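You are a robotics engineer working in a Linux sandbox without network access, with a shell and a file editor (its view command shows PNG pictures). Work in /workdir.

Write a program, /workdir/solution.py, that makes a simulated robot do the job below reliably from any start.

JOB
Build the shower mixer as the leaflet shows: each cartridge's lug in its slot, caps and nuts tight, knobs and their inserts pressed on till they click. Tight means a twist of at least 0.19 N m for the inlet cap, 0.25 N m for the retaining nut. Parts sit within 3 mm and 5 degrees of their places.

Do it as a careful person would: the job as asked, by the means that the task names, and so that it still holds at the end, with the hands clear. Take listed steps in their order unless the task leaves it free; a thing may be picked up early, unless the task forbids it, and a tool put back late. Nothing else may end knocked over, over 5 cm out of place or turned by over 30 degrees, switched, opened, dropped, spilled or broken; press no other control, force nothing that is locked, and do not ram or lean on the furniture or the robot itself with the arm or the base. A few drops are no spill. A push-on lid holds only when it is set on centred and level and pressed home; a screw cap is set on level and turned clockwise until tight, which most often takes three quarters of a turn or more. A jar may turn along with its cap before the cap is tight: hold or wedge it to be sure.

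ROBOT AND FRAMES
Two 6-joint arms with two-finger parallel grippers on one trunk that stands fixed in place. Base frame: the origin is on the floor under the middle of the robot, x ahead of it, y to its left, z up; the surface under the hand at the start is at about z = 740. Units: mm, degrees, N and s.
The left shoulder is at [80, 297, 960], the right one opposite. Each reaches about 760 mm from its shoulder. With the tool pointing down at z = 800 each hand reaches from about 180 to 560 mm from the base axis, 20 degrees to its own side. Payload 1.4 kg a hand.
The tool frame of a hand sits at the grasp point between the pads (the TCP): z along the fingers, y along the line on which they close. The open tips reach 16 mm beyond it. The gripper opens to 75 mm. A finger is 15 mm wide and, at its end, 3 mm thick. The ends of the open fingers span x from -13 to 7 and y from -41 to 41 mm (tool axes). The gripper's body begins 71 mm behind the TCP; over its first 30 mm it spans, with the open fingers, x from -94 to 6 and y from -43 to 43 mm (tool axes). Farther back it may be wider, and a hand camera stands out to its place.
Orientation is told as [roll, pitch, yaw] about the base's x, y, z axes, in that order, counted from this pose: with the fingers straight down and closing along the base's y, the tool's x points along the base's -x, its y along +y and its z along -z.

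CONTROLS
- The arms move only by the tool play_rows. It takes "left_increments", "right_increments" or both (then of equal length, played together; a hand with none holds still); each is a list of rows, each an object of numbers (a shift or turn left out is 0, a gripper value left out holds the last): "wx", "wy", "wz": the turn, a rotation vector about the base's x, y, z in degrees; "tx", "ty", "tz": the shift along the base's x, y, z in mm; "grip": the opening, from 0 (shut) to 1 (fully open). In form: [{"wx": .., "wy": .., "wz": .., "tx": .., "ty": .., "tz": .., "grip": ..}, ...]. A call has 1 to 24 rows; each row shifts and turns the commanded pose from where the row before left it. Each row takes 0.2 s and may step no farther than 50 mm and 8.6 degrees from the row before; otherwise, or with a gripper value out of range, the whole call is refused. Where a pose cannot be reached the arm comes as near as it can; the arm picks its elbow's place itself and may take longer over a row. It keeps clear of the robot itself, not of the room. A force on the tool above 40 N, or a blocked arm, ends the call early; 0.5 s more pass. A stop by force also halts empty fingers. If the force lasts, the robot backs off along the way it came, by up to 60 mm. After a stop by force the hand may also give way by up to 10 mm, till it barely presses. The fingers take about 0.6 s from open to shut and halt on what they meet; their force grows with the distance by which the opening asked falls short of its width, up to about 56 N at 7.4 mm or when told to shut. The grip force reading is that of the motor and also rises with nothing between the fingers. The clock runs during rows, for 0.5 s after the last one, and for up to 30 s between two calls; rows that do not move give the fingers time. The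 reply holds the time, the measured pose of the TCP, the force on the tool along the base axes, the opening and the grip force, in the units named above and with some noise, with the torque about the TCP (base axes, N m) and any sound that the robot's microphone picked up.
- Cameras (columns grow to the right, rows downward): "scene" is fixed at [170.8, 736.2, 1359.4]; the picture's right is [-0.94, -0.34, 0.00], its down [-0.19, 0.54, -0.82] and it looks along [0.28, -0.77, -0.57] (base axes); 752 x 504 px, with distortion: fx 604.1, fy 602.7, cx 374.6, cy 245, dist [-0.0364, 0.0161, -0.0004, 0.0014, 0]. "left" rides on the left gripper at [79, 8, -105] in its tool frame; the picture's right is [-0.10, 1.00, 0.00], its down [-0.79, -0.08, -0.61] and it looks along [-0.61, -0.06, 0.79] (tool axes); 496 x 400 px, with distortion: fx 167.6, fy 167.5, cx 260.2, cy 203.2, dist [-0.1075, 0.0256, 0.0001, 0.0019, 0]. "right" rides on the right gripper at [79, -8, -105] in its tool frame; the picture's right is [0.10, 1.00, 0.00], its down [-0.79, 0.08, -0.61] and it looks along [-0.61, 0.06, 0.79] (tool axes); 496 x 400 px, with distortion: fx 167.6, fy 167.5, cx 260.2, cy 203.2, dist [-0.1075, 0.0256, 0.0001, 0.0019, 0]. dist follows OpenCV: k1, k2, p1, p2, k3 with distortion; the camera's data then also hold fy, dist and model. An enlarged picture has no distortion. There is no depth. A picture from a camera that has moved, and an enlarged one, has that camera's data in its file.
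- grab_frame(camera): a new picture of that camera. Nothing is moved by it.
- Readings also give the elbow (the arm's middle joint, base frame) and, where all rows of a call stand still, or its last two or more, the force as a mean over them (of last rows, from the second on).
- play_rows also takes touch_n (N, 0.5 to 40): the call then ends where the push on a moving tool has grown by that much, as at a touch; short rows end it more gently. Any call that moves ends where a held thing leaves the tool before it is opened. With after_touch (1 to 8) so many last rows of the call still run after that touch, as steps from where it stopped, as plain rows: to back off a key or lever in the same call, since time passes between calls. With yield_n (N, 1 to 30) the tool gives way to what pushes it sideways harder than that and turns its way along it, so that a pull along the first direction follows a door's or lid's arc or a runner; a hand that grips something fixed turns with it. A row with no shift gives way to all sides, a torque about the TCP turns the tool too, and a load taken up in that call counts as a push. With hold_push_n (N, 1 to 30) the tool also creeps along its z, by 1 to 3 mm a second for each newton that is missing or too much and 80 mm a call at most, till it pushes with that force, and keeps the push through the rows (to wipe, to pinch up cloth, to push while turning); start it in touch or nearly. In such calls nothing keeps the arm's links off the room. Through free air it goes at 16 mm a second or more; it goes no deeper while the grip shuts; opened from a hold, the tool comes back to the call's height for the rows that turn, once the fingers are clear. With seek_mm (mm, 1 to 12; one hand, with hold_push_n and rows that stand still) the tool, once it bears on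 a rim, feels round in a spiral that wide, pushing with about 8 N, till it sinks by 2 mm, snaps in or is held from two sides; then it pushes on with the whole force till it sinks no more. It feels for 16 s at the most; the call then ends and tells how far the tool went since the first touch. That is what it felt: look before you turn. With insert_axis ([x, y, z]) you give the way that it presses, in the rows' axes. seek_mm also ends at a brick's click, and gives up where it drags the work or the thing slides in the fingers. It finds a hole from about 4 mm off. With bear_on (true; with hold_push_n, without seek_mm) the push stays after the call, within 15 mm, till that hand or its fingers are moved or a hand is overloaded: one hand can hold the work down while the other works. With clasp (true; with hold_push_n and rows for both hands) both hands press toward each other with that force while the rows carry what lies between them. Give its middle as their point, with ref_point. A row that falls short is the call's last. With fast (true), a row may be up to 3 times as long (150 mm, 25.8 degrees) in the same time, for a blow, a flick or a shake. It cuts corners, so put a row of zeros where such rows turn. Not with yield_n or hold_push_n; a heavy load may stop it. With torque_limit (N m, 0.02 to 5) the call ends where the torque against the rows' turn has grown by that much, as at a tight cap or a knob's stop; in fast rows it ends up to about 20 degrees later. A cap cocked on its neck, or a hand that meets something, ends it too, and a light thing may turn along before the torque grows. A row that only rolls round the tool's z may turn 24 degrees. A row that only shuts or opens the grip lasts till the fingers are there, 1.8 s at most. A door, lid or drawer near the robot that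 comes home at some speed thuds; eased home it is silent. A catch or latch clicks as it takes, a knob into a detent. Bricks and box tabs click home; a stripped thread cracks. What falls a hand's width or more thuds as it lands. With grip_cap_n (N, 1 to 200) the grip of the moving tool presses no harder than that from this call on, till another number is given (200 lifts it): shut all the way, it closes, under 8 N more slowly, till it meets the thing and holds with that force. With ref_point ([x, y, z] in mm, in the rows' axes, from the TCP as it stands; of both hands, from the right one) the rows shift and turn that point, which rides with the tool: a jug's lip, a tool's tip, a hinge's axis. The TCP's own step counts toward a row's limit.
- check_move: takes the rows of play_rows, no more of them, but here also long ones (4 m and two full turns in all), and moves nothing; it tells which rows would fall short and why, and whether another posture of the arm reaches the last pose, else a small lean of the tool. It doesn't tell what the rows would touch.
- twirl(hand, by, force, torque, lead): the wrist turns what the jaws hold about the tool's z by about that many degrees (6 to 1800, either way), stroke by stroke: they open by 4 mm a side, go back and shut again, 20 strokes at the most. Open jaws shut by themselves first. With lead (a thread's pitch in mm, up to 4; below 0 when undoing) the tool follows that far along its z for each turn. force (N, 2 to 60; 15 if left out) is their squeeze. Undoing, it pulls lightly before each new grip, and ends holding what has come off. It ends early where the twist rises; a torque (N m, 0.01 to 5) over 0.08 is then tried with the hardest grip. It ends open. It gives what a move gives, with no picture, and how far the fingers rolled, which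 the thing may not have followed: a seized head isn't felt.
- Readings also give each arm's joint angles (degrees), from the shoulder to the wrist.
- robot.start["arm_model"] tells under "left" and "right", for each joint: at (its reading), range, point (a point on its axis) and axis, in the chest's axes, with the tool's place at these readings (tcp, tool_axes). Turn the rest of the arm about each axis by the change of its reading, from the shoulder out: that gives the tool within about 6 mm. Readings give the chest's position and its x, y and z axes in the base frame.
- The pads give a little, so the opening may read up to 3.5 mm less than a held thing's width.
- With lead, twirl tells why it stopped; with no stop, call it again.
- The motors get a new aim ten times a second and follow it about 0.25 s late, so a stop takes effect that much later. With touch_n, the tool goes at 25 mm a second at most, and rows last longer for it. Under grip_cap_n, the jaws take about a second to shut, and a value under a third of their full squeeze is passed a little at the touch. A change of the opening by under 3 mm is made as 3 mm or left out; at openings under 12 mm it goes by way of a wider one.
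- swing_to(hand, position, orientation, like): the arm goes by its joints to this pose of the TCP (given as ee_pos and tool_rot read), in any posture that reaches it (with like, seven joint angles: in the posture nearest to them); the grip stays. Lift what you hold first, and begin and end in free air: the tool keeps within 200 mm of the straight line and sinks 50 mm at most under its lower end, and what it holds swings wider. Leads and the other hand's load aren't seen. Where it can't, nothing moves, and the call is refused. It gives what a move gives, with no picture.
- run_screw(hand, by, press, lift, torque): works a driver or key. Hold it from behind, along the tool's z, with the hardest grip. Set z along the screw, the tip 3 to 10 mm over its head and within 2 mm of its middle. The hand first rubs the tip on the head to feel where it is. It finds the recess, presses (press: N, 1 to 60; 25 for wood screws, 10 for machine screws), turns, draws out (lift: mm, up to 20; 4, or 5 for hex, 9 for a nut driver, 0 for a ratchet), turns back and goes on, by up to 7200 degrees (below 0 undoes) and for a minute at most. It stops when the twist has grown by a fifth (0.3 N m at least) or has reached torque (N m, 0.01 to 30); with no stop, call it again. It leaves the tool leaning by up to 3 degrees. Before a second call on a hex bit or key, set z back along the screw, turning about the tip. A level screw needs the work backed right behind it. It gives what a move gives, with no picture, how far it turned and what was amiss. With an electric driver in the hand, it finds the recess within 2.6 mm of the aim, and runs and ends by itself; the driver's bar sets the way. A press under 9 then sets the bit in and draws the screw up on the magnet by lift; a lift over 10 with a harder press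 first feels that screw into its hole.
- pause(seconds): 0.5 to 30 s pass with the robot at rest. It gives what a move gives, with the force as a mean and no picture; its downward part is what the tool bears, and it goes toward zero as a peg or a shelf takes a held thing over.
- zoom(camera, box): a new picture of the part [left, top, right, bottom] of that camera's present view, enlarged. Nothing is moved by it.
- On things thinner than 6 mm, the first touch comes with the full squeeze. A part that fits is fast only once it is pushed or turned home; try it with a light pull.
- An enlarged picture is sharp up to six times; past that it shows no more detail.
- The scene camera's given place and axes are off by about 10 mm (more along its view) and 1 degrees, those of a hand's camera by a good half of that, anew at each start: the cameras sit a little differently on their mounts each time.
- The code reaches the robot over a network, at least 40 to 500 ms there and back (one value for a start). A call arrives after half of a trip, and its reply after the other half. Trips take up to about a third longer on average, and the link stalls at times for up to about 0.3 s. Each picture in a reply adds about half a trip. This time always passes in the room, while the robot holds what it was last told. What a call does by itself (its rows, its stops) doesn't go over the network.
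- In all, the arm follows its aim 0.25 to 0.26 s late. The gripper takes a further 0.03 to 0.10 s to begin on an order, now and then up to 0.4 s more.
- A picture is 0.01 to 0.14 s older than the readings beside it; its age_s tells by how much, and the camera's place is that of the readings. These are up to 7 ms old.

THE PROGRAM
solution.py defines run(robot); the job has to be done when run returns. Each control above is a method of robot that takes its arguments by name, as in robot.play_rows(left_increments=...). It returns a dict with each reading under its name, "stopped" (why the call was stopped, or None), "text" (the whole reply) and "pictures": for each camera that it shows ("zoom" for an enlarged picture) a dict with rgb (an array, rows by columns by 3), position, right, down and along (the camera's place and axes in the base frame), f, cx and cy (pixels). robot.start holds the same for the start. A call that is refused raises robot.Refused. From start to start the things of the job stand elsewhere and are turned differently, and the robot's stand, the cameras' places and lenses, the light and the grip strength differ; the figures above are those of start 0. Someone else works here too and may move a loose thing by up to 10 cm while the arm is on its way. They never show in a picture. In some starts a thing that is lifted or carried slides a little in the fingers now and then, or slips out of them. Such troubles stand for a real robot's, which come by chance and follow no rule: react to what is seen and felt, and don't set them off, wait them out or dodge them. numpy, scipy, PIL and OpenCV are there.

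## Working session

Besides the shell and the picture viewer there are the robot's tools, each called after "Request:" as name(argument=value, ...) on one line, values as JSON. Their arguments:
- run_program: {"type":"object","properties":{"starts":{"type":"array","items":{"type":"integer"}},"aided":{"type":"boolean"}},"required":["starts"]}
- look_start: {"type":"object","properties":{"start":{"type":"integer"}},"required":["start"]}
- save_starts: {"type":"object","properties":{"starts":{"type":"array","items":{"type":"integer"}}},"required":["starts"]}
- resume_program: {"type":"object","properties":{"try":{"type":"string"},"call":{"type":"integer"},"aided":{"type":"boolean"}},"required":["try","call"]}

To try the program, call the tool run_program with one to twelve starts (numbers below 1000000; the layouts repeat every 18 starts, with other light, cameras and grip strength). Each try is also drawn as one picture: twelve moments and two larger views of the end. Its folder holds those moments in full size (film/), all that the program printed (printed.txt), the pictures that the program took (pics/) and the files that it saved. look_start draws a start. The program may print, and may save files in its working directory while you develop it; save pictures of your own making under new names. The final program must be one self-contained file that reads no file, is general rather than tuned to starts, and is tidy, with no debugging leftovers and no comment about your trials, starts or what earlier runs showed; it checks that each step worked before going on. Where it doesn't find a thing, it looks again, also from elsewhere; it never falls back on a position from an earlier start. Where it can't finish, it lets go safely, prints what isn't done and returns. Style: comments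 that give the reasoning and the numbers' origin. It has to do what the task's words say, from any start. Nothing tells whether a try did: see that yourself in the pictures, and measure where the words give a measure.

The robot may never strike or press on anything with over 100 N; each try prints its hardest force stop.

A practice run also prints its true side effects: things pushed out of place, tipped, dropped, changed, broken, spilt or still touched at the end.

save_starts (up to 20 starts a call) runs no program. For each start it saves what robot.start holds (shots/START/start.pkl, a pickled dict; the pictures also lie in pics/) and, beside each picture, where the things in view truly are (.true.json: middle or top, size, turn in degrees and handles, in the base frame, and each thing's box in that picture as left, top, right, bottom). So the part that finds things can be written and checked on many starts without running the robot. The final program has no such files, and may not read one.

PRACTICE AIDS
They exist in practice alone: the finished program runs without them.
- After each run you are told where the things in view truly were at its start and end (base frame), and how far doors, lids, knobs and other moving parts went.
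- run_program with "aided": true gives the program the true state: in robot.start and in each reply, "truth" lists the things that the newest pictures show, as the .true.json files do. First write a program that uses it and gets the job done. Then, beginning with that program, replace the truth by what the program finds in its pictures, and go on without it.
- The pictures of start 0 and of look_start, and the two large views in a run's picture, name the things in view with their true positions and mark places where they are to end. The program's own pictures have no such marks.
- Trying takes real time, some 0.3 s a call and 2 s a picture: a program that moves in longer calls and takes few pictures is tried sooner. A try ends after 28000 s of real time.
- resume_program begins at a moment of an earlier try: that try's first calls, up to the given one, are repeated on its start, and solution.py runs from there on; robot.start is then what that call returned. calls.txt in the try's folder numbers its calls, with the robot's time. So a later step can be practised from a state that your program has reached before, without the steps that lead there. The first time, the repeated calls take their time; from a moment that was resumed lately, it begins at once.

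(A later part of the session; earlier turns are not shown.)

```bash
cd /workdir; cat src/07_skills.py
```

```text
# ---------------------------------------------------------------------------------------------
# Handling the parts.
# ---------------------------------------------------------------------------------------------

class Moved(Trouble):
    """A loose part is not where it was."""


class Step:
    """A part's place on the mixer, as heights of its foot on the axis at y.

    At `rim` it first meets its place, at `caught` it has surely gone in, at `seat` it is home.
    `host` is the kind of part that it goes on, where that can stand a little off the axis.
    """

    def __init__(self, kind, y, rim, caught, seat, host=None, twist=None):
        self.kind, self.y, self.rim, self.caught, self.seat = kind, y, rim, caught, seat
        self.host, self.twist = host, twist

    def at(self, z):
        return np.array([0.0, self.y, z])


STEM_TOP = 106.3
# The leaflet's steps in its order. The heights follow from the parts' measures.
STEPS = [Step(VALVE, y, INLET_TOP, 53, 26) for y in (INLET_Y, -INLET_Y)]
STEPS += [Step(FILTER, y, INLET_TOP, 53, 41) for y in (INLET_Y, -INLET_Y)]
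STEPS += [Step(CAP, y, INLET_TOP, 55.2, 49.3, twist=0.19) for y in (INLET_Y, -INLET_Y)]
STEPS += [Step(THERMOSTAT, SEAT_Y, SEAT_TOP, 62.7, 26.3), Step(DIVERTER, -SEAT_Y, SEAT_TOP, 62.7, 38)]
STEPS += [Step(NUT, y, SEAT_TOP, 63.3, 57.4, twist=0.25) for y in (SEAT_Y, -SEAT_Y)]
STEPS += [Step(RING, SEAT_Y, STEM_TOP, 103, 70.3, THERMOSTAT)]
STEPS += [Step(SLEEVE, y, 70.1, 67, 48.5) for y in (SEAT_Y, -SEAT_Y)]
STEPS += [Step(PLATE, 0, 90.2, 87.5, 74.3, SLEEVE),
          Step(HEAT_KNOB, SEAT_Y, STEM_TOP, 105, 91, THERMOSTAT),
          Step(FLOW_KNOB, -SEAT_Y, STEM_TOP, 105, 91, DIVERTER),
          Step(RED_INSERT, SEAT_Y, 122.6, 121, 116, HEAT_KNOB),
          Step(BLUE_INSERT, -SEAT_Y, 117, 115.4, 110.4, FLOW_KNOB)]

# Where a part is aimed on each try: (toward the robot, to the left) of its place. Lowered on a
# rim, the soft arm slides outward, so a part aimed a little short is swept across its place.
AIMS = [(1.2, 0), (2.7, 0), (-0.3, 0), (1.5, 1.4), (1.5, -1.4), (4.2, 0), (-1.8, 0)]
HOVER = 7           # the gap that the rocking of a settling arm needs
PUSHES = (16, 22, 28, 33, 37)   # push fits take up to 25 N, the joints' friction up to 12 more
PITCH = 1.6         # of both threads: they sink 4.7 mm in three turns


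class Fitter(Bench):

    # Taking hold and letting go.

    def zero_in(self, hand, part, doubt):
        """A close look at a loose part, which also tells the hand its height over the table.

        Where something hides the part from here, the hand goes by the things around it.
        """
        cover = self.cover_for(part)
        if part.kind is not PLATE and share_shown(hand.view_from(hand.tool), part, cover) < 0.6:
            around = part.pose.p + corners_of((-90, -70, 0), (20, 70, 60))
            picture = hand.look(around)
            fit = hand.sight(picture, cover, Pose(), around.mean(0), spread_of(0.7, 0.2))
            log(' see around', fit.support, fit.count, fit.twist)  #D
            snap(picture, [(cover, fit.pose)], 'around')  #D
            if fit.support > SURE:
                hand.learn(fit)
            return True
        picture = hand.look(part.box(4 * doubt) if part.kind is not PLATE else
                            part.pose(corners_of((-40, -75, 0), (40, 75, 9))))
        fit = hand.sight(picture, part.kind.shape, part.pose, part.pose.p,
                         spread_of((doubt, doubt, 0.1), (0.1, 0.1, doubt / 2)), 3, cover)
        log(' see', part.kind.name, fit.support, fit.twist)  #D
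        snap(picture, [(part.kind.shape, fit.pose)], 'see %.2f' % fit.support)  #D
        if fit.support < SURE:
            return False
        part.pose = on_foot(hand.learn(fit))
        return True

    def pick(self, move):
        """Takes a loose part from the table, looking again at each stage of the way."""
        hand, part, kind = move.hand, move.part, move.part.kind
        turn = move.first - (yaw_of(part.pose) if kind is PLATE else 0)

        def grasp(gap=0.0):
            yaw = turn + (yaw_of(part.pose) if kind is PLATE else 0)
            return grasp_pose(part.pose.p + gap * EZ, kind.hold, yaw, move.lean)

        hand.open(kind.opening)
        view = self.vantage(hand, part, move.first)
        self.travel(hand, view)
        if not self.review(hand, part.pose.p):
            raise Moved()
        self.travel(hand, hand.within_reach(grasp(kind.height - kind.hold + 25)))
        found = self.zero_in(hand, part, 5)
        if found:
            hand.go(grasp(10), settle=True)
            found = self.zero_in(hand, part, 2)
        if found:
            hand.slide(grasp())
            log(' down', grasp().twist_to(hand.tool), hand.force)  #D
            standing = upright(part.pose.p, yaw_of(grasp()))
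            found = hand.shut(kind)
            log(' shut', hand.width, hand.reply[hand.side + '_gripper_force'])  #D
        self.loose.remove(part)
        if not found:
            hand.open(kind.opening)
            self.travel(hand, view)
            self.review(hand, part.pose.p)
            raise Moved()
        hand.load, hand.held, hand.in_step = part, hand.tool.inverse() @ standing, False
        hand.held.p[1] = 0      # the fingers centre it
        self.rise(hand, 35)
        self.check_hold(hand)

    def check_hold(self, hand, picture=None):
        """Measures anew how the part sits in the fingers, since it may have slid."""
        kind, tool = hand.load.kind, hand.tool
        if not -5 < hand.width - kind.width < 3:
            raise Trouble(f"the {kind.name} has slipped out of the fingers")
        part = Part(kind, hand.load_pose)
        picture = picture or hand.look(part.box(8))
        tool = hand.tool
        turn = np.kron(np.eye(2), tool.R)
        fits = [Fit([picture], kind.shape, tool @ hand.held, turn @ spread @ turn.T,
                    part.pose(kind.hold * EZ), self.mixer()).search(tries).refine()
                for spread, tries in ((spread_of((1, 0.5, 1), 0.05), 1),
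                                      (spread_of((4, 0.6, 4), (2, 8, 2)), 5))]
        fit = fits[int(fits[1].support > fits[0].support + 0.04)]
        log(' hold', fits[0].support, fits[1].support, turn.T @ fit.twist, hand.width)  #D
        if fit is fits[1]: snap(picture, [(kind.shape, fit.pose)], 'SLID')  #D
        if fit.support < SURE - 0.1:
            raise Trouble(f"the {kind.name} is not seen in the fingers")
        hand.held = tool.inverse() @ fit.pose

    def let_go(self, hand, kind, top):
        """Opens, and rises till the fingertips are over the height `top`."""
        hand.open(kind.opening)
        hand.load, hand.in_step = None, False
        self.rise(hand, max(0, top + 28 - hand.tool.p[2]))

    def put_down(self, hand, spot, yaw):
        part = hand.load
        self.travel(hand, hand.carrying(spot + 14 * EZ, yaw), settle=True)
        self.check_hold(hand)
        hand.slide(hand.carrying(spot - 2 * EZ, yaw), step=2.5, rest=1)
        part.pose = on_foot(hand.load_pose)
        self.let_go(hand, part.kind, part.kind.height)
        self.loose.append(part)

    def shift(self, move, spot):
        log('SHIFT', move.part.kind.name, move.hand.side, move.lean, move.first, move.last, move.strain, spot)  #D
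        self.pick(move)
        self.put_down(move.hand, spot, move.last)

    def fetch(self, step):
        """Gets a part for this step into a hand that can put it on. Gives the move.

        Where no one hand reaches both ends, or only awkwardly, the part is set down between the
        arms first. Where another part stands in the way of the hand, that is moved.
        """
        goal = Pose(step.at(step.rim))
        for _ in range(8):
            parts = [part for part in self.loose if part.kind is step.kind]
            if not parts:
                self.look_for(step.kind)
                continue
            # Of two alike, the one further to that side is taken.
            part = max(parts, key=lambda part: part.pose.p[1] * np.sign(step.y))
            move = self.plan_move(part, goal)
            strain, first_move, spot = self.plan_shift(part, goal) if move.strain > 8 else (np.inf,) * 3
            try:
                if strain + 4 < move.strain:
                    self.shift(first_move, spot)
                elif move.strain < np.inf:
                    log('PICK', part.kind.name, part.pose.p, move.hand.side, move.lean, move.first, move.last, move.strain)  #D
                    self.pick(move)
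                    return move
                else:
                    self.clear_way(part)
            except Moved:
                log('MOVED')  #D
                continue
        raise Trouble(f"the {step.kind.name} could not be picked up")

    def clear_way(self, part):
        for other in sorted(self.loose, key=lambda other: np.linalg.norm(other.pose.p - part.pose.p)):
            if other is not part and self.plan_move(part, part.pose, [other]).strain < np.inf:
                strain, move, spot = self.plan_shift(other)
                if strain < np.inf:
                    return self.shift(move, spot)
        raise Trouble(f"no hand can get at the {part.kind.name}")

    def clear_behind(self):
        """Brings forward what stands behind the body, before the growing mixer walls it in."""
        for part in list(self.loose):
            x, y, _ = part.pose.p
            if x > 40 and abs(y) < 175 and part.kind is not THERMOSTAT:
                strain, move, spot = self.plan_shift(part)
                if strain < np.inf:
                    self.shift(move, spot)

    def take_hold(self, hand, part, yaw, lean):
        """Grips a part that is on the mixer."""
        kind = part.kind
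        hand.open(kind.opening)
        hand.held = grasp_pose(np.zeros(3), kind.hold, 0, lean).inverse()
        self.travel(hand, hand.carrying(part.pose.p + 10 * EZ, yaw), settle=True)
        self.fix(hand, self.surroundings(part.pose.p, kind), shape_of([part], edges=False))
        hand.slide(hand.carrying(part.pose.p, yaw))
        if not hand.shut(kind):
            raise Trouble(f"the {kind.name} is not between the fingers")

    # Setting a part on its place.

    @staticmethod
    def surroundings(foot, kind):
        """What a picture has to hold: the part, and enough of the mixer to place the camera."""
        half, middle = (115, 0) if kind is PLATE else (48, foot[1] - 12 * np.sign(foot[1]))
        return corners_of((-30, middle - half, max(foot[2] - 55, 15)),
                          (25, middle + half, foot[2] + min(kind.height, 40)))

    def look_at_place(self, hand):
        """One picture tells both where the mixer is and how the part sits in the fingers."""
        part = Part(hand.load.kind, hand.load_pose)
        picture = self.fix(hand, self.surroundings(part.pose.p, part.kind), shape_of([part], edges=False))
        self.check_hold(hand, picture)
        snap(picture, [(self.mixer(), Pose()), (part.kind.shape, hand.load_pose)], 'place')  #D
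        return picture

    def hover(self, hand, foot, yaw):
        for _ in range(3):
            hand.go(hand.carrying(foot, yaw), settle=True)
            self.look_at_place(hand)
            log(' hover', upright(foot, yaw).twist_to(hand.load_pose))  #D
            if np.linalg.norm((hand.load_pose.p - foot)[:2]) < 1.3:
                break

    def centre_of(self, hand, step, picture):
        """The point on the table under the place's true middle. Stems lean and sleeves float."""
        hosts = [part for part in self.fitted if part.kind is step.host]
        cover = shape_of([Part(step.kind, hand.load_pose)] + [p for p in self.fitted if p not in hosts])
        for host in hosts:
            fit = Fit([picture], host.kind.shape, host.pose, spread_of((0.6, 0.6, 0.3), (0.8, 0.8, 0.1)),
                      host.pose.p, cover).search().refine()
            log(' host', fit.support, fit.twist, fit.pose(host.kind.height * EZ))  #D
            if fit.support > SURE:
                host.pose = fit.pose
        tops = [host.pose(host.kind.height * EZ) for host in hosts] or [step.at(0)]
        return np.mean(tops, axis=0) * (1, 1, 0)

    def set_on(self, hand, step, yaw):
        """Lowers the part till it has gone into its place. Gives the point under its axis."""
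        over_stem = step.kind in (NUT, SLEEVE, PLATE)
        entry = STEM_TOP if over_stem else step.rim
        self.travel(hand, hand.carrying(step.at(entry + 22), yaw), settle=True)
        centre = self.centre_of(hand, step, self.look_at_place(hand))
        inward = hand.inward(centre)
        if step.kind is NUT:        # its hole clears the stem by under 4 mm
            self.hover(hand, centre + (entry + HOVER) * EZ, yaw)
            hand.slide(hand.carrying(centre + (step.rim + HOVER) * EZ, yaw))
        for toward, aside in AIMS:
            aim = centre + toward * inward + aside * np.cross(inward, EZ)
            self.hover(hand, aim + (step.rim + HOVER) * EZ, yaw)
            hand.slide(hand.carrying(aim + (step.rim - 6) * EZ, yaw), step=2, rest=1)
            log(' SET', step.kind.name, toward, aside, hand.load_pose.p - centre, 'caught', step.caught, hand.force, truth(step))  #D
            if hand.load_pose.p[2] < step.caught:
                return centre
            self.rise(hand, HOVER + 2)
        raise Trouble(f"the {step.kind.name} would not go into its place")

    def lower(self, hand, step, centre):
        """Takes a loosely fitting part as far down as the fingers can go with it."""
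        if step.kind in (RING, SLEEVE):
            hand.slide(hand.carrying(centre + (step.seat + 1) * EZ, yaw_of(hand.tool)), rest=1)
            log(' lowered', hand.load_pose.p, hand.force)  #D

    def press(self, hand, step, centre, depth, forces=PUSHES):
        """Pushes ever harder till the part clicks or is down to a depth. Tells whether it clicked."""
        yaw = yaw_of(hand.tool)
        for force in forces:
            z = hand.load_pose.p[2]
            heights = np.linspace(z, min(z, depth), max(4, int((z - depth) / 3)))
            hand.push([hand.carrying(centre + height * EZ, yaw) for height in heights], force, centre)
            heard = [line for line in hand.reply["text"].lower().splitlines() if "heard" in line]
            log(' push', force, hand.load_pose.p - centre, hand.force, heard, hand.width, truth(step))  #D
            if any("snap" in line or "click" in line for line in heard):
                return True
            if step.host is None and hand.load_pose.p[2] < depth + 1.5:
                break
        return False

    # Turning.

    def swing(self, hand, foot, yaw, step=5.0, **options):
        """Turns the hand about the upright through a foot. Gives why it stopped."""
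        start = yaw_of(hand.tool)
        yaws = np.linspace(start, yaw, int(abs(yaw - start) / step) + 2)
        return hand.follow([hand.carrying(foot, yaw) for yaw in yaws], **options)

    def regrip(self, hand, kind, foot, yaw):
        hand.open(kind.opening)
        self.swing(hand, foot, yaw, step=7.5)
        if not hand.shut(kind):
            raise Trouble(f"the {kind.name} is not between the fingers")

    def tighten(self, step, part):
        """Screws a cap or nut down stroke by stroke. Tells whether it is tight.

        A stop a little over the twist asked for tells that the thread has bottomed. It counts
        only when a new grip, with twice that twist, hardly turns it further.
        """
        hand, lean, first, last = self.plan_turning(part)
        log('TURN', hand.side, lean, first, last)  #D
        part.pose = Pose(step.at(part.pose.p[2]))
        self.take_hold(hand, part, first, lean)
        z, turned, bottomed, tight = part.pose.p[2], 0.0, False, False
        while not tight and turned < 1800:
            before = yaw_of(hand.tool)
            stopped = self.swing(hand, step.at(z - 1), last, step=3 if bottomed else 4.5, rest=2,
                                 torque_limit=step.twist * (2.1 if bottomed else 1.25))
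            stroke = before - yaw_of(hand.tool)
            log('  stroke', stroke, turned + stroke, hand.load_pose.p, hand.torque, stopped and stopped[:30])  #D
            tight = bottomed and bool(stopped) and stroke < 30
            turned, bottomed = turned + max(stroke, 20), bool(stopped)
            z = max(step.seat, z - PITCH * stroke / 360)
            if not tight:
                self.regrip(hand, step.kind, step.at(z), first - 20 * bottomed)
        self.let_go(hand, step.kind, z + step.kind.height if step.kind is CAP else STEM_TOP)
        return tight

    def find_lug(self, hand, step):
        """The direction in which a cartridge's orange lug points, or None if it is hidden."""
        part = Part(step.kind, Pose(step.at(hand.load_pose.p[2])))
        picture = self.fix(hand, self.surroundings(part.pose.p + 15 * EZ, step.kind),
                           shape_of([part], edges=False))
        pose = Fit([picture], step.kind.shape, part.pose, spread_of((0.5, 0.5, 2), (1, 1, 0.1)),
                   step.at(SEAT_TOP), self.mixer()).search().refine().pose
        top = LUG_TOP[step.kind]
        marks = np.array([(x, y, top + z) for x, z in ((14.4, 0), (15.7, -1.5), (15.7, -4.5))
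                          for y in (-2, -1, 0, 1, 2)])
        angles = np.arange(-180, 180)
        points = np.vstack([upright((0, 0, 0), angle)(marks) for angle in angles])
        seen = ~step.kind.shape.hides(points, pose.inverse()(picture.camera.p))
        tints = picture.tints_at(pose(points))
        orange = np.clip((tints[:, 0] - 0.27) / 0.15, 0, 1) * (tints[:, 1] > 0.15)
        scores = (orange * (seen & picture.shows(pose(points)))).reshape(len(angles), -1).sum(1)
        snap(picture, [(step.kind.shape, pose)], 'lug')  #D
        stash(picture, hand, 'lug', step=STEPS.index(step), truth=truth(step))  #D
        log(' lug', angles[scores.argmax()], scores.max(), pose.p, truth(step))  #D
        if scores.max() < 2:
            return None
        weights = np.maximum(scores - scores.max() / 2, 0)
        return np.degrees(np.angle(weights @ np.exp(1j * np.radians(angles))))

    def seat_cartridge(self, step, part):
        """Turns a cartridge in its bore till the lug is over the slot, then pushes it home."""
        hand, lean, first, last = self.plan_turning(part)
        log('TURN', hand.side, lean, first, last)  #D
        part.pose = Pose(step.at(part.pose.p[2]))
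        self.take_hold(hand, part, (first + last) / 2, lean)
        misses = iter((0, 3, -3, 6, -6))
        aim = SLOT + next(misses)
        for _ in range(16):
            lug, foot, yaw = self.find_lug(hand, step), step.at(hand.load_pose.p[2]), yaw_of(hand.tool)
            turn = 90 if lug is None else wrap(aim - lug)
            if abs(turn) < 2:
                self.press(hand, step, step.at(0), step.seat, PUSHES[1:4])
                miss = next(misses, None)
                if hand.load_pose.p[2] < step.seat + 3 or miss is None:
                    break
                aim = SLOT + miss
                continue
            if not last <= yaw + turn <= first:
                # Gripped anew so that the stroke ends where the arm pushes best: in the middle.
                yaw = np.clip((first + last) / 2 - turn, last, first)
                self.regrip(hand, step.kind, foot, yaw)
            self.swing(hand, foot, np.clip(yaw + turn, last, first), step=4, rest=1)
        self.let_go(hand, step.kind, STEM_TOP + 10)


SLOT = 180          # the slots face the robot; 8 mm wide for a 5 mm lug, they allow 5 degrees
LUG_TOP = {THERMOSTAT: 37.0, DIVERTER: 25.5}
LUG_HEIGHT = 7.5
```

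```bash
cd /workdir; cat src/08_job.py; cat dev/build.sh dev/lg.sh dev/dbg.py dev/edit.py dev/lib.py dev/show.py dev/exp_hold.py
```

```text
# ---------------------------------------------------------------------------------------------
# The job.
# ---------------------------------------------------------------------------------------------

class Job(Fitter):

    @staticmethod
    def down_the_inlet(picture, step):
        """Finds a valve that has sunk out of sight, from how much of the bore's brass it hides."""
        eye, best, valve = picture.camera.p, 0.08, None
        disc = np.mgrid[-8:8:0.4, -8:8:0.4, 0:1].reshape(3, -1).T
        disc = disc[np.linalg.norm(disc, axis=1) < VALVE.radius - 0.4]
        for z in np.arange(step.seat, INLET_TOP - VALVE.height):
            points = disc + step.at(z + VALVE.height)
            rays = eye - points
            at_rim = points + rays * (INLET_TOP - points[:, 2:]) / rays[:, 2:]
            seen = np.linalg.norm(at_rim - step.at(INLET_TOP), axis=1) < INLET_BORE - 0.5
            plastic = picture.tints_at(points)[seen, 1] < 0.3       # brass has far less blue
            score = np.sum(2.0 * plastic - 1) / len(disc)
            if score > best:
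                best, valve = score, Part(VALVE, Pose(step.at(z)))
        log(' depth', best, valve and valve.pose.p)  #D
        return valve

    def inspect(self, step):
        """Looks how the part sits on its place. Gives it, or None if it is not there."""
        nearer = self.hands[int(step.y < 0)]
        first = nearer if step.kind in (VALVE, FILTER) else self.busy or nearer
        return self.look_on(first, step, 0) or self.look_on(nearer, step, 25 * nearer.outward)

    def look_on(self, hand, step, turn):
        kind = step.kind
        # Only a steep view sees down the inlet.
        height = 175 if kind in (VALVE, FILTER) else max(step.seat + kind.height, STEM_TOP) + 30
        hand.open(max(kind.opening, 45))
        self.travel(hand, hand.within_reach(
            grasp_pose(step.at(0), height, hand.heading(step.at(0)) + turn, 22)))
        swept = shape_of([Part(kind, Pose(step.at(z))) for z in (step.seat, step.rim)], edges=False)
        picture = self.fix(hand, self.surroundings(step.at(step.seat + 15), kind)
                           + (kind in (THERMOSTAT, DIVERTER, VALVE, FILTER)) * 25 * EZ,
                           None if kind in (VALVE, FILTER) else swept)
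        stash(picture, hand, 'inspect', step=STEPS.index(step), truth=truth(step), fitted=[(p.pose.p, p.pose.R) for p in self.fitted])  #D
        mixer, best = self.mixer(), (0.0, None)
        lowest = max(step.seat, INLET_TOP - kind.height - 1)
        for z in np.linspace(lowest, step.rim, int((step.rim - lowest) / 4) + 2):
            fit = Fit([picture], kind.shape, Pose(step.at(z)), spread_of((0.8, 0.8, 2), (2, 2, 0.5)),
                      step.at(z + kind.height / 2), mixer).search().refine()
            part = Part(kind, fit.pose)
            colour = 1 if kind in (THERMOSTAT, DIVERTER, SLEEVE) else colour_match(picture, part, mixer)
            if fit.support * colour > best[0]:
                best = (fit.support * colour, part)
        log(' inspect', best[0], best[1] and best[1].pose.p - step.at(step.seat), best[1] and tilt_of(best[1].pose), truth(step))  #D
        snap(picture, [(kind.shape, best[1].pose)] if best[1] else [], 'inspect %.2f' % best[0])  #D
        if best[0] > SURE:
            return best[1]
        return self.down_the_inlet(picture, step) if kind is VALVE else None

    def nudge(self, step, part):
        """Taps down, with the shut fingers, a loosely fitting part that has stuck on its way."""
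        kind = step.kind
        points = corners_of((0, -70, 9), (0, 70, 9)) if kind is PLATE else kind.patch
        if kind in (VALVE, FILTER):
            points = np.array([kind.height * EZ])
        elif kind is SLEEVE:
            points = kind.patch * (2.1, 2.1, 1)
        points = part.pose(points)
        point = points[points[:, 2].argmax()]
        hand = min(self.hands, key=lambda hand: np.linalg.norm(point - hand.stand(FOOT[hand.side])))
        lean = next((lean for lean in sorted(LEANS) if hand.reaches(
            hand.angles_for(grasp_pose(point, 0, hand.heading(point), lean)), 25)), LEANS[-1])
        axes = tool_axes(hand.heading(point), lean)
        touch = Pose(point - axes @ (7, 0, 16), axes)
        hand.play_rows([{"grip": 0.0}], grip_cap_n=10)
        self.travel(hand, touch.shifted(10 * EZ), settle=True)
        hand.slide(touch.shifted(-2 * EZ), step=2)
        hand.push([hand.tool] * 3, 8, point)
        self.rise(hand, 30)

    def bring(self, step):
        """Fetches a part and sets it on. Tells whether it clicked."""
        move = self.fetch(step)
        hand, kind, clicked = move.hand, step.kind, False
        centre = self.set_on(hand, step, move.last)
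        if kind in LUG_TOP:
            self.press(hand, step, centre, step.seat + LUG_HEIGHT + 4, PUSHES[:4])
        elif kind in CLICKING:
            clicked = self.press(hand, step, centre, step.seat)
        elif step.twist:
            # The thread is started before the fingers let go.
            self.swing(hand, centre + (step.rim - 8) * EZ, move.last - 25, rest=1, torque_limit=0.3)
            log(' started', hand.load_pose.p - centre, truth(step))  #D
        else:
            self.lower(hand, step, centre)
        top = hand.load_pose.p[2] + kind.height
        self.let_go(hand, kind, max(top, STEM_TOP) if abs(step.y) < 50 else top)
        return clicked

    def finish(self, step, part):
        """Works on a part that is on its place but not yet home. Tells whether it is made fast."""
        if step.twist:
            return self.tighten(step, part)
        if step.kind in CLICKING:
            hand, lean, first, last = self.plan_turning(part)
            self.take_hold(hand, part, (first + last) / 2, lean)
            self.press(hand, step, part.pose.p * (1, 1, 0), step.seat, PUSHES[2:])
            self.let_go(hand, step.kind, step.rim + step.kind.height)
            return True
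        if step.kind in LUG_TOP:
            self.seat_cartridge(step, part)
        else:
            self.nudge(step, part)
        return False

    def recover(self):
        """Gets the working hand empty and clear after a trouble."""
        hand = self.busy
        if hand.load and hand.width > hand.load.kind.width - 5:
            self.rise(hand, 45)
            spot = self.free_spot(hand)
            self.put_down(hand, spot, hand.heading(spot))
        else:
            hand.load = None
            hand.open(hand.width + 16)
            self.rise(hand, 50)

    def free_spot(self, hand):
        spots = np.mgrid[-230:-80:15, -200:201:15, 0:1].reshape(3, -1).T.astype(float)
        free = np.minimum(self.obstacles().distance(spots + 5 * EZ), 70)
        return spots[np.argmax(free - np.linalg.norm(spots - hand.stand((400, hand.outward * 80, 740)), axis=1) / 8)]

    def do(self, step):
        part, fast, reason = None, False, "it did not go home"
        for attempt in range(8):
            if attempt == 4: raise RuntimeError('dev stop')  #D
            try:
                fast = self.finish(step, part) if part else self.bring(step)
            except Trouble as trouble:
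                log('TROUBLE', trouble, truth(step))  #D
                reason = str(trouble)
                self.recover()
            part = self.inspect(step)
            if part and (fast or not (step.twist or step.kind in CLICKING)):
                slack = 12 if step.kind is VALVE else 1.7
                if part.pose.p[2] < step.seat + slack and tilt_of(part.pose) < 4:
                    self.fitted.append(part)
                    return
        raise Trouble(reason)

    def build(self):
        pictures = []
        for hand in self.get_ready():
            pictures += self.scan(hand)
        self.take_stock(pictures)
        self.carry_on()

    def carry_on(self):
        for step in STEPS[len(self.fitted):]:
            checkpoint(self)  #D
            if step.kind is THERMOSTAT:
                with suppress(Moved):
                    self.clear_behind()
            self.do(step)
        self.park(self.busy)


CLICKING = (HEAT_KNOB, FLOW_KNOB, RED_INSERT, BLUE_INSERT)


def run(robot):
    return dev_run(robot)  #D
    job = Job(robot)
    job.build()


#!/bin/bash
# dev build: build.sh [checkpoint]; final build: build.sh final
cd /workdir
if [ "$1" = final ]; then cat src/0*.py | grep -v '#D$' > solution.py
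else cat src/0*.py dev/dbg.py > solution.py; [ -n "$1" ] && echo "RESUME = '/workdir/$1'" >> solution.py; fi
python3 -m py_compile solution.py && echo built
#!/bin/bash
# lg.sh RUN [from-step] [to-step]: the log without routine lines
awk -v a="${2:--1}" -v b="${3:-99}" 'BEGIN{s=-1} /^=== STEP/{s=$3} s>=a && s<=b' /workdir/runs/$1/log.txt | grep -v "^ fix\|^ hold\|settled\|^    \[s\|^camera\|^body\|^ down\|^ shut\|^  File\|^    [~^a-z]" | tr -d ',' | cut -c1-${W:-150}


# ---- development hooks (never part of the final program)
import pickle, time, sys, types
LOG = open('log.txt', 'w'); T0 = time.process_time(); RESUME = None
class G: robot = None; shots = 0; stash = 0
def log(*a):
    print(*[np.round(np.asarray(x, float), 2).tolist() if isinstance(x, (np.ndarray, float, np.floating)) else x for x in a], file=LOG, flush=True)
class Spy:
    def __init__(s, robot): s.robot, s.start, s.n, s.last, s.t, s.Refused = robot, robot.start, 0, [], 0, robot.Refused
    def __getattr__(s, name):
        def call(**k):
            s.n += 1; r = getattr(s.robot, name)(**k); s.t = r.get('time_s', s.t)
            if r.get('truth'): s.last = r['truth']
            odd = [l for l in r.get('text', '').split('\n') if 'heard' in l or 'short' in l or 'slid' in l or 'left the' in l]
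            if odd: log('   TEXT', s.n, ' '.join(odd)[:250])
            return r
        return call
def spy(robot): G.robot = Spy(robot); return G.robot
def truth(step):
    c = [t for t in G.robot.last if t['name'] in step.kind.name]
    return 'T ' + ' '.join('%s/%s/%s' % ([int(t['centre'][0]), int(t['centre'][1]), t['foot_top_z'][0] - 740], t['yaw'], t['tilt']) for t in c if t['foot_top_z'][0] > 745 or t['tilt'] > 3)
def snap(pic, shapes, name):
    im = cv2.convertScaleAbs(np.ascontiguousarray(pic.rgb[:, :, ::-1]), alpha=1.3)
    for sh, pose in shapes:
        pts = pose(sh.edges(pose.inverse()(pic.camera.p), 1.5)[0])
        for u in pic.pixels(pts[pic.shows(pts)]): cv2.circle(im, (int(u[0] * 16), int(u[1] * 16)), 8, (255, 255, 0), -1, cv2.LINE_AA, 4)
    G.shots += 1; im = cv2.rotate(im, cv2.ROTATE_180); cv2.putText(im, '%d %s' % (G.shots, name), (4, 22), 0, .8, (0, 255, 0), 2, cv2.LINE_AA)
    cv2.imwrite('s%03d.jpg' % G.shots, im); log('    [s%d]' % G.shots)
def stash(p, h, tag, **extra):
    with open('stash.pkl', 'ab') as f:
        pickle.dump(dict(rgb=cv2.imencode('.png', p.rgb.astype(np.uint8))[1], f=p.f, cx=p.centre[0], cy=p.centre[1], cam=(p.camera.p, p.camera.R), tool=((p.camera @ h.mount.inverse()).p, (p.camera @ h.mount.inverse()).R), side=h.side, tag=tag, w=h.width, wood=p.wood, all=G.robot.last, **extra), f)
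def _pack(v):
    if isinstance(v, Pose): return ('@pose', v.p, v.R)
    if isinstance(v, Part): return ('@part', v.kind.name, v.pose.p, v.pose.R)
    if isinstance(v, list): return [_pack(x) for x in v]
    return v
def _unpack(v):
    if isinstance(v, tuple) and isinstance(v[0], str):
        return Pose(*v[1:]) if v[0] == '@pose' else Part(next(s.kind for s in STEPS if s.kind.name == v[1]), Pose(*v[2:]))
    return [_unpack(x) for x in v] if isinstance(v, list) else v
def checkpoint(job):
    k = len(job.fitted)
    pickle.dump(dict(n=G.robot.n, hands=[{a: _pack(v) for a, v in h.__dict__.items() if a != 'robot' and a != 'reply'} for h in job.hands], loose=_pack(job.loose), fitted=_pack(job.fitted), busy=job.busy and job.busy.side), open('ck%d.pkl' % k, 'wb'))
    log('=== STEP', k, STEPS[k].kind.name, 'call', G.robot.n, 'time', G.robot.t, 'cpu', time.process_time() - T0)
def restore(path, robot=None):
    d = pickle.load(open(path, 'rb')); job = Job.__new__(Job); job.hands = []
    for st in d['hands']:
        h = Hand.__new__(Hand); h.__dict__.update({k: _unpack(v) for k, v in st.items()}); h.robot = robot; job.hands.append(h)
    job.loose, job.fitted = _unpack(d['loose']), _unpack(d['fitted']); job.busy = next((h for h in job.hands if h.side == d['busy']), None)
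    if robot: robot.n = d['n']
    return job
def dev_run(robot):
    robot = spy(robot)
    try:
        if RESUME: restore(RESUME, robot).carry_on()
        else: Job(robot).build()
        log('ALL DONE', G.robot.n, G.robot.t)
    except Exception:
        import traceback; log('END', traceback.format_exc())
def sub(p, a, b):
    p = '/workdir/src/' + p if '/' not in p else p
    s = open(p).read(); assert s.count(a) == 1, (p, s.count(a), a); open(p, 'w').write(s.replace(a, b))
def between(p, a, b, new):
    p = '/workdir/src/' + p if '/' not in p else p
    s = open(p).read(); assert s.count(a) == 1, (p, s.count(a), a); i = s.index(a); j = s.index(b, i + 1) if b else len(s); open(p, 'w').write(s[:i] + new + s[j:])
G, V, M, H, S, B, K, J = '01_geometry.py', '02_vision.py', '03_models.py', '04_hand.py', '05_survey.py', '06_bench.py', '07_skills.py', '08_job.py'
import sys, glob, pickle, time
sys.path.insert(0,'/workdir/dev'); from mont import mont
def log(*a): print(*[np.round(np.asarray(x,float), 2).tolist() if isinstance(x, (np.ndarray, float, np.floating)) else x for x in a])
for _f in sorted(glob.glob('/workdir/src/0*.py')): exec(compile(open(_f).read(), _f, 'exec'))
np.set_printoptions(precision=2, suppress=True, linewidth=200)
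def pic_of(d):
    cam=Pose(*d['cam']); fingers=Shape().add(gripper_shape(d['w']), cam.inverse()@Pose(*d['tool']), edges=False)
    p=Picture(d, cam, fingers, d.get('wood',(0,0,0))); p.d=d; return p
def draw(pic, pts=None, k=1.0, gain=1.25, col=(255,255,0), text=None):
    im=cv2.resize(cv2.convertScaleAbs(np.ascontiguousarray(pic.rgb[:,:,::-1]),alpha=gain),None,fx=k,fy=k,interpolation=cv2.INTER_CUBIC)
    if pts is not None and len(pts):
        for u in pic.pixels(pts[pic.shows(pts)]): cv2.circle(im,(int(((u[0]+.5)*k-.5)*16),int(((u[1]+.5)*k-.5)*16)),9,col,-1,cv2.LINE_AA,4)
    im=cv2.rotate(im,cv2.ROTATE_180)
    if text: cv2.putText(im,text,(4,16),0,.5,(0,255,0),1,cv2.LINE_AA)
    return im
def stashed(run, tag=None):
    out = []
    with open('/workdir/runs/%s/stash.pkl' % run, 'rb') as f:
        while True:
            try: d = pickle.load(f)
            except EOFError: return out
            if tag in (None, d['tag']): d['rgb'] = cv2.imdecode(d['rgb'], 1); out.append(d)
def truth_of(start):
    import json; seen = {}
    for f in glob.glob('/workdir/shots/%d/pics/*.true.json' % (start % 18)):
        d = json.load(open(f)); d = d if isinstance(d, list) else d['things']
        for t in d: seen[(t['name'], tuple(t['centre']))] = t
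    return list(seen.values())
import sys, cv2, numpy as np
d = sys.argv[1]; ns = [int(a) for a in sys.argv[2:]]
ims = [cv2.imread('/workdir/runs/%s/s%03d.jpg' % (d, n)) for n in ns]
cols = min(len(ims), 3 if len(ims) != 4 else 2); h, w = ims[0].shape[:2]
s = min(1, 1500 / (cols * w)); w, h = int(w * s), int(h * s)
ims = [cv2.resize(i, (w, h), interpolation=cv2.INTER_AREA) for i in ims]
while len(ims) % cols: ims.append(np.zeros_like(ims[0]))
cv2.imwrite('/workdir/tmp/m.png', np.vstack([np.hstack(ims[i:i + cols]) for i in range(0, len(ims), cols)]))
def run(robot):
    robot = spy(robot)
    try: cal(robot)
    except Exception:
        import traceback; log(traceback.format_exc())
def cal(robot):
    job = Job(robot); pictures = []
    for hand in job.get_ready(): pictures += job.scan(hand)
    job.take_stock(pictures)
    for k in (0, 2, 3, 4, 6, 7, 8, 10, 11, 14, 15, 16, 17, 13):
        step = STEPS[k]; log('=== STEP', k, step.kind.name)
        try:
            move = job.fetch(step); hand = move.hand; home = move.part.pose.p.copy(); grasped = hand.held
            for dz, dy in ((22, 0), (9, 0.3), (12, -0.4)):
                job.travel(hand, hand.carrying(step.at(step.rim + dz) + (dy, dy, 0), move.last), settle=True) if dz == 22 else hand.go(hand.carrying(step.at(step.rim + dz) + (dy, dy, 0), move.last), settle=True)
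                pic = job.look_at_place(hand)
                stash(pic, hand, 'hold', step=k, pose=(hand.load_pose.p, hand.load_pose.R), grasped=(grasped.p, grasped.R))
                log(' at', hand.load_pose.p, tilt_of(hand.load_pose), truth(step))
            job.put_down(hand, home, move.first)
        except Trouble as t:
            log('TROUBLE', t); Job.recover(job)
    job.park(job.busy)
```

```bash
cd /workdir; for s in 0 1 2; do echo "######## $s"; grep -h "=== STEP\| at \|TROUBLE\|MOVED\|SHIFT\|PICK\|gone\|anew\|^found\|STOP\|Trace" runs/040_start$s/log.txt | tr -d ',' | cut -c1-170 | head -90; done
```

```text
######## 0
found [('face plate' 0.63 [-121.0 14.0]) ('trim sleeve' 0.71 [16.0 285.0]) ('trim sleeve' 0.67 [70.0 -271.0]) ('retaining nut' 0.76 [-3.0 203.0]) ('thermostatic cartridge
=== STEP 0 check valve
PICK check valve [-176.97 213.34 -0.0] left 30 -20.32 -25.73 1.01
 at [0.22 93.69 72.41] 0.66 T [569 135 72.0]/-83.0/1
 at [1.76 92.92 67.74] 0.25 T [570 134 68.0]/-83.0/0
 at [-1.17 92.71 68.57] 0.15 T [567 134 69.0]/-83.0/0
=== STEP 2 inlet filter
PICK inlet filter [-257.35 104.28 -0.0] left 30 -54.63 -25.73 1.19
 at [0.16 93.0 74.22] 0.31 T [567 135 75.0]/39.0/1
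 at [-0.65 95.54 68.09] 0.14 T [566 137 69.0]/38.0/1
 at [0.74 93.05 69.93] 0.14 T [567 135 71.0]/39.0/0
=== STEP 3 inlet filter
PICK inlet filter [-189.62 -90.62 -0.0] right 30 45.07 21.63 1.04
 at [4.62 -92.02 75.48] 0.25 T [570 -54 77.0]/-34.0/1
 at [1.4 -92.69 63.03] 0.17 T [567 -55 65.0]/-34.0/1
 at [-1.76 -93.54 66.47] 0.13 T [564 -56 68.0]/-34.0/1
=== STEP 4 inlet cap
PICK inlet cap [-201.3 -44.77 -0.0] left 30 -52.87 -25.73 0.35
 at [-2.08 90.68 73.71] 0.22 T [567 131 73.0]/-137.0/2
 at [0.37 95.46 67.0] 0.09 T [569 136 66.0]/-137.0/1
 at [-1.68 93.46 65.97] 0.31 T [567 134 65.0]/-137.0/2
=== STEP 6 thermostatic cartridge
PICK thermostatic cartridge [-209.43 166.39 -0.0] left 30 -30.38 -30.96 0.31
 at [-5.83 38.53 73.6] 1.7 T [565 78 72.0]/-6.0/2
 at [2.81 37.1 74.85] 0.48 T [572 77 74.0]/-5.0/0
 at [0.14 38.13 77.13] 0.31 T [570 78 76.0]/-5.0/1
=== STEP 7 diverter cartridge
PICK diverter cartridge [71.39 -16.01 -0.0] left 40 -31.73 -36.99 1.48
 at [-0.37 -36.17 79.45] 0.64 T [569 3 79.0]/-5.0/1
 at [-0.91 -35.99 71.7] 0.16 T [568 4 72.0]/-5.0/0
 at [-0.53 -37.78 76.65] 0.1 T [569 2 77.0]/-5.0/0
=== STEP 8 retaining nut
PICK retaining nut [-2.99 202.76 0.0] left 30 -14.47 -30.96 0.45
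 at [-0.28 36.0 84.15] 0.1 T [570 76 83.0]/-108.0/1
 at [1.08 38.48 72.05] 0.13 T [571 79 71.0]/-108.0/1
 at [-0.53 36.7 74.01] 0.11 T [569 77 73.0]/-108.0/1
=== STEP 10 temperature stop ring
PICK temperature stop ring [64.28 180.46 -0.0] left 30 -14.95 -30.96 0.27
 at [-0.29 36.31 126.95] 0.39 T [570 77 126.0]/74.0/1
 at [0.2 35.17 115.62] 0.02 T [570 76 115.0]/74.0/1
 at [0.55 37.86 115.41] 0.16 T [570 79 115.0]/75.0/1
=== STEP 11 trim sleeve
PICK trim sleeve [15.88 284.6 0.0] left 30 -4.8 -30.96 0.6
 at [-2.64 37.84 87.37] 0.77 T [568 78 86.0]/-172.0/1
 at [-1.19 37.11 79.39] 0.11 T [569 77 78.0]/-172.0/0
 at [-2.38 37.39 80.55] 0.23 T [568 77 79.0]/-172.0/1
=== STEP 14 temperature knob
PICK temperature knob [-100.23 236.68 -0.0] left 30 -13.22 -30.96 0.23
  STOP left stopped in row 4 (left hand): the held thing left the tool; the commanded pose is now the measured one [0.4 0.4 -1.7] [0.01 -0.03 -0.03]
TROUBLE the left arm was stopped on its way
=== STEP 15 flow knob
PICK flow knob [-151.43 -222.07 -0.0] left 35 -58.89 -36.99 0.53
 at [-1.38 -34.78 123.0] 0.7 T 
 at [0.48 -38.09 116.44] 0.04 T 
 at [-0.76 -37.74 118.07] 0.21 T 
=== STEP 16 red knob insert
PICK red knob insert [-199.97 268.83 0.0] left 30 -11.53 -30.96 0.35
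 at [1.54 36.49 141.24] 0.23 T [572 77 140.0]/153.0/1
 at [-2.34 37.62 133.27] 0.26 T [568 78 132.0]/153.0/1
 at [-1.23 36.84 135.73] 0.15 T [569 78 135.0]/153.0/1
=== STEP 17 blue knob insert
PICK blue knob insert [11.99 -178.12 0.0] right 35 23.62 36.12 0.6
 at [0.95 -36.33 138.12] 0.09 T 
 at [-1.32 -37.03 121.52] 0.49 T 
 at [-0.89 -36.8 129.5] 0.22 T 
=== STEP 13 face plate
PICK face plate [-120.73 13.58 -0.0] left 30 -0.17 0.0 1.29
 at [-5.05 2.55 97.94] 2.27 T [565 42 95.0]/90.0/2
 at [-1.05 -0.19 98.54] 0.28 T [569 40 98.0]/90.0/0
 at [1.4 -0.94 108.94] 0.45 T [571 39 109.0]/90.0/0
######## 1
found [('face plate' 0.64 [-104.0 13.0]) ('diverter cartridge' 0.7 [-173.0 -122.0]) ('thermostatic cartridge' 0.69 [99.0 304.0]) ('retaining nut' 0.75 [72.0 242.0]) ('ret
=== STEP 0 check valve
PICK check valve [-13.74 292.06 -0.0] left 30 0.86 -24.38 0.61
 at [2.73 91.01 77.85] 0.16 T [520 82 78.0]/-45.0/0
 at [2.8 92.83 64.7] 0.04 T [520 84 65.0]/-45.0/0
 at [-1.37 94.34 65.07] 0.35 T [516 85 65.0]/-45.0/0
=== STEP 2 inlet filter
PICK inlet filter [-163.03 163.54 0.0] right 35 53.38 37.39 1.4
 at [-2.32 94.07 73.7] 0.22 T [513 81 76.0]/89.0/1
 at [1.37 93.11 62.14] 0.29 T [517 79 64.0]/89.0/1
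 at [2.32 94.92 66.8] 9.38 T [516 79 70.0]/89.0/0
=== STEP 3 inlet filter
PICK inlet filter [-226.17 75.53 0.0] right 30 53.15 21.12 0.63
 at [0.51 -92.86 76.52] 0.23 T [516 -105 78.0]/-176.0/1
 at [2.97 -93.42 67.96] 0.67 T [518 -105 70.0]/-176.0/1
 at [-2.91 -93.21 68.21] 0.23 T [512 -105 70.0]/-175.0/1
=== STEP 4 inlet cap
PICK inlet cap [-193.67 -60.63 -0.0] left 30 -56.46 -24.38 0.22
 at [-1.4 94.82 73.79] 0.3 T [518 85 73.0]/120.0/1
 at [-0.09 92.01 65.4] 0.09 T [519 82 65.0]/120.0/1
 at [0.03 93.74 66.8] 0.17 T [519 84 66.0]/120.0/1
=== STEP 6 thermostatic cartridge
PICK thermostatic cartridge [98.81 304.35 0.0] left 30 2.02 -30.45 0.66
 at [-4.02 39.67 78.36] 1.16 T [517 30 78.0]/69.0/1
 at [2.38 37.56 74.11] 0.13 T [523 28 74.0]/69.0/0
 at [1.55 40.27 73.59] 0.3 T [522 31 73.0]/69.0/0
=== STEP 7 diverter cartridge
PICK diverter cartridge [-172.81 -121.64 -0.0] right 30 26.87 26.61 0.03
 at [-4.58 -38.07 77.5] 0.99 T [516 -49 78.0]/76.0/2
 at [6.17 -33.19 80.04] 1.06 T [525 -45 81.0]/76.0/0
 at [0.36 -36.04 78.25] 0.33 T [520 -48 79.0]/76.0/0
=== STEP 8 retaining nut
PICK retaining nut [72.37 241.53 0.0] left 30 -5.11 -30.45 0.36
 at [2.16 37.07 81.61] 0.11 T [522 28 81.0]/61.0/0
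 at [-1.66 38.55 71.53] 0.32 T [518 29 71.0]/60.0/1
 at [-0.29 35.4 73.63] 0.41 T [519 26 73.0]/60.0/1
=== STEP 10 temperature stop ring
PICK temperature stop ring [-204.17 12.36 -0.0] right 30 45.52 33.01 0.13
 at [-3.01 39.64 126.02] 0.08 T [515 28 126.0]/-177.0/1
 at [1.62 36.0 119.94] 0.48 T [520 24 120.0]/-177.0/0
 at [0.31 37.77 122.45] 0.3 T [519 26 123.0]/-177.0/0
=== STEP 11 trim sleeve
PICK trim sleeve [-104.7 -169.12 0.0] right 30 16.59 33.01 0.12
 at [-3.54 36.75 80.92] 1.39 T [517 27 79.0]/-69.0/2
 at [0.38 35.58 85.48] 0.39 T [520 25 84.0]/-69.0/0
 at [-1.48 34.52 81.78] 0.16 T [518 24 81.0]/-69.0/0
=== STEP 14 temperature knob
PICK temperature knob [-73.29 252.69 0.0] left 30 -5.42 -30.45 0.07
 at [-4.07 35.78 127.01] 0.73 T [516 26 126.0]/58.0/1
 at [3.2 39.15 110.3] 0.32 T [524 29 109.0]/58.0/1
 at [-0.08 34.75 112.6] 0.32 T [520 25 111.0]/58.0/1
=== STEP 15 flow knob
PICK flow knob [-235.91 -195.02 -0.0] right 30 29.2 26.61 0.3
MOVED
found [('flow knob' 0.65 [-236.0 -195.0])] missing ['trim sleeve']
PICK flow knob [-235.72 -195.47 -0.0] right 30 29.1 26.61 0.32
MOVED
found [] missing ['trim sleeve' 'flow knob']
found [] missing ['trim sleeve' 'flow knob']
found [] missing ['trim sleeve' 'flow knob']
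found [] missing ['trim sleeve' 'flow knob']
found [] missing ['trim sleeve' 'flow knob']
found [] missing ['trim sleeve' 'flow knob']
TROUBLE no flow knob was found
=== STEP 16 red knob insert
PICK red knob insert [-163.4 122.82 0.0] left 30 -32.1 -30.45 0.75
 at [0.24 38.43 141.79] 0.31 T [520 29 141.0]/4.0/1
 at [0.99 35.98 134.78] 0.33 T [521 27 134.0]/4.0/0
 at [1.39 37.71 130.25] 0.23 T [521 29 129.0]/4.0/1
=== STEP 17 blue knob insert
PICK blue knob insert [-11.1 -307.01 -0.0] right 30 -2.47 26.61 0.04
MOVED
found [('blue knob insert' 0.65 [-10.0 -307.0])] missing ['trim sleeve' 'flow knob']
PICK blue knob insert [-9.94 -307.07 0.0] right 30 -2.47 26.61 0.03
MOVED
   TEXT 536 right hand out of reach approached as far as the arm can: row 5 (row 5: joint 4 at its end (1 is at the shoulder); short by 12.0 mm and 1.0 degrees)
   TEXT 542 right hand out of reach approached as far as the arm can: row 1 (row 1: joint 4 at its end (1 is at the shoulder); short by 39.0 mm and 5.0 degrees)
   TEXT 547 right hand out of reach approached as far as the arm can: row 2 (row 2: joint 4 at its end (1 is at the shoulder); short by 25.0 mm and 3.0 degrees)
found [] missing ['trim sleeve' 'flow knob' 'blue knob insert']
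   TEXT 551 right hand out of reach approached as far as the arm can: row 1 (row 1: joint 4 at its end (1 is at the shoulder); short by 30.0 mm and 0.0 degrees)
found [] missing ['trim sleeve' 'flow knob' 'blue knob insert']
found [] missing ['trim sleeve' 'flow knob' 'blue knob insert']
   TEXT 583 right hand out of reach approached as far as the arm can: row 5 (row 5: joint 4 at its end (1 is at the shoulder); short by 24.0 mm and 2.0 degrees)
   TEXT 590 right hand out of reach approached as far as the arm can: row 1 (row 1: joint 4 at its end (1 is at the shoulder); short by 41.0 mm and 5.0 degrees)
   TEXT 595 right hand out of reach approached as far as the arm can: row 2 (row 2: joint 4 at its end (1 is at the shoulder); short by 32.0 mm and 3.0 degrees)
found [] missing ['trim sleeve' 'flow knob' 'blue knob insert']
   TEXT 599 right hand out of reach approached as far as the arm can: row 1 (row 1: joint 4 at its end (1 is at the shoulder); short by 30.0 mm and 0.0 degrees)
   TEXT 606 right hand out of reach approached as far as the arm can: row 5 (row 5: joint 4 at its end (1 is at the shoulder); short by 21.0 mm and 2.0 degrees)
   TEXT 610 right hand out of reach approached as far as the arm can: row 1 (row 1: joint 4 at its end (1 is at the shoulder); short by 41.0 mm and 3.0 degrees)
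found [('flow knob' 0.65 [-235.0 -194.0])] missing ['trim sleeve' 'blue knob insert']
######## 2
found [('face plate' 0.66 [-118.0 14.0]) ('thermostatic cartridge' 0.72 [-178.0 179.0]) ('diverter cartridge' 0.67 [67.0 -114.0]) ('trim sleeve' 0.65 [-98.0 232.0]) ('ret
=== STEP 0 check valve
PICK check valve [-223.54 131.5 -0.0] left 30 -33.87 -11.87 0.81
 at [3.43 89.03 76.35] 0.41 T [571 130 76.0]/78.0/1
 at [-0.78 94.24 66.33] 0.14 T [567 135 66.0]/79.0/1
 at [-0.99 92.43 68.93] 0.16 T [567 133 69.0]/79.0/1
=== STEP 2 inlet filter
PICK inlet filter [-53.9 -167.05 0.0] left 35 -40.29 -11.87 2.56
 at [1.0 94.93 80.57] 0.27 T [566 136 81.0]/47.0/1
 at [0.93 93.2 63.53] 0.1 T [565 134 65.0]/47.0/1
 at [-0.39 92.35 66.37] 0.25 T [564 134 67.0]/47.0/1
=== STEP 3 inlet filter
PICK inlet filter [-52.25 -280.44 0.0] right 30 -0.52 19.87 0.77
 at [0.76 -89.96 78.33] 0.54 T [565 -52 80.0]/-39.0/0
 at [0.01 -95.19 65.93] 0.13 T [565 -57 67.0]/-39.0/1
 at [0.02 -94.61 66.77] 0.05 T [565 -57 68.0]/-39.0/1
=== STEP 4 inlet cap
PICK inlet cap [68.41 47.29 -0.0] left 35 -5.06 -11.87 3.53
 at [0.13 95.14 74.89] 0.53 T [570 135 74.0]/-129.0/1
 at [1.68 92.52 66.79] 0.2 T [571 133 66.0]/-129.0/0
 at [-0.32 94.31 67.11] 0.22 T [569 135 66.0]/-129.0/0
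=== STEP 6 thermostatic cartridge
PICK thermostatic cartridge [-177.91 178.95 0.0] left 30 -3.05 -18.19 0.35
 at [-4.73 36.36 76.36] 1.4 T [565 75 76.0]/6.0/2
 at [3.36 36.32 74.55] 0.4 T [572 76 74.0]/6.0/0
 at [-0.25 37.53 75.25] 0.22 T [569 77 75.0]/6.0/0
=== STEP 7 diverter cartridge
PICK diverter cartridge [67.1 -114.49 -0.0] right 40 15.81 25.38 1.31
 at [-2.36 -37.91 80.15] 0.61 T [568 1 80.0]/82.0/1
 at [2.52 -36.54 77.26] 0.46 T [572 2 77.0]/82.0/0
 at [-0.54 -37.85 76.16] 0.06 T [569 1 76.0]/82.0/0
=== STEP 8 retaining nut
PICK retaining nut [10.3 194.58 0.0] left 30 -0.06 -18.19 0.55
 at [0.04 34.64 85.01] 0.31 T [569 75 85.0]/-174.0/1
 at [1.22 36.21 72.06] 0.21 T [570 76 72.0]/-173.0/0
 at [-0.9 36.62 75.09] 0.15 T [568 77 75.0]/-173.0/1
=== STEP 10 temperature stop ring
PICK temperature stop ring [-192.15 300.82 0.0] left 30 20.11 -18.19 0.42
 at [1.51 36.11 127.07] 0.17 T [570 77 127.0]/148.0/0
 at [1.86 34.98 115.16] 0.33 T [570 76 115.0]/147.0/0
 at [-0.45 35.77 123.64] 0.34 T [568 76 124.0]/147.0/0
=== STEP 11 trim sleeve
PICK trim sleeve [-95.06 233.52 0.0] left 30 5.69 -18.19 0.28
 at [-0.29 36.62 87.58] 0.29 T [570 77 87.0]/-23.0/0
 at [-0.82 38.62 79.01] 0.3 T [569 79 78.0]/-24.0/0
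 at [-2.85 36.45 82.48] 0.38 T [567 76 82.0]/-23.0/1
=== STEP 14 temperature knob
PICK temperature knob [-238.67 215.94 0.0] left 30 -40.08 -18.19 1.22
 at [-4.46 37.01 119.0] 1.52 T [566 77 117.0]/-144.0/2
 at [1.06 35.74 115.91] 0.29 T [571 76 115.0]/-144.0/0
 at [0.28 37.77 118.18] 0.31 T [570 78 117.0]/-143.0/0
=== STEP 15 flow knob
PICK flow knob [-126.11 -248.12 -0.0] right 35 4.26 25.38 0.62
 at [-1.59 -38.62 125.39] 0.49 T 
 at [0.24 -36.01 114.93] 0.2 T 
 at [0.75 -37.72 119.65] 0.16 T 
=== STEP 16 red knob insert
PICK red knob insert [-177.99 240.54 0.0] left 35 8.53 -18.19 0.55
 at [1.02 35.26 142.89] 0.12 T [570 76 142.0]/127.0/0
 at [3.62 35.65 133.59] 0.61 T [573 76 133.0]/127.0/0
 at [0.58 36.59 132.55] 0.21 T [570 77 132.0]/127.0/1
=== STEP 17 blue knob insert
PICK blue knob insert [-241.14 -311.99 0.0] right 35 2.29 25.38 1.22
 at [0.52 -34.74 139.23] 0.42 T 
 at [-0.52 -38.36 124.81] 0.48 T 
 at [-1.29 -38.35 130.37] 0.27 T 
=== STEP 13 face plate
PICK face plate [-117.62 13.83 -0.0] left 35 2.38 -0.0 1.92
 at [-6.19 1.03 98.95] 2.01 T [564 41 97.0]/-91.0/2
 at [0.89 -1.21 98.82] 0.16 T [571 39 98.0]/-90.0/0
 at [-0.27 -0.23 100.34] 0.2 T [569 40 100.0]/-90.0/0
```

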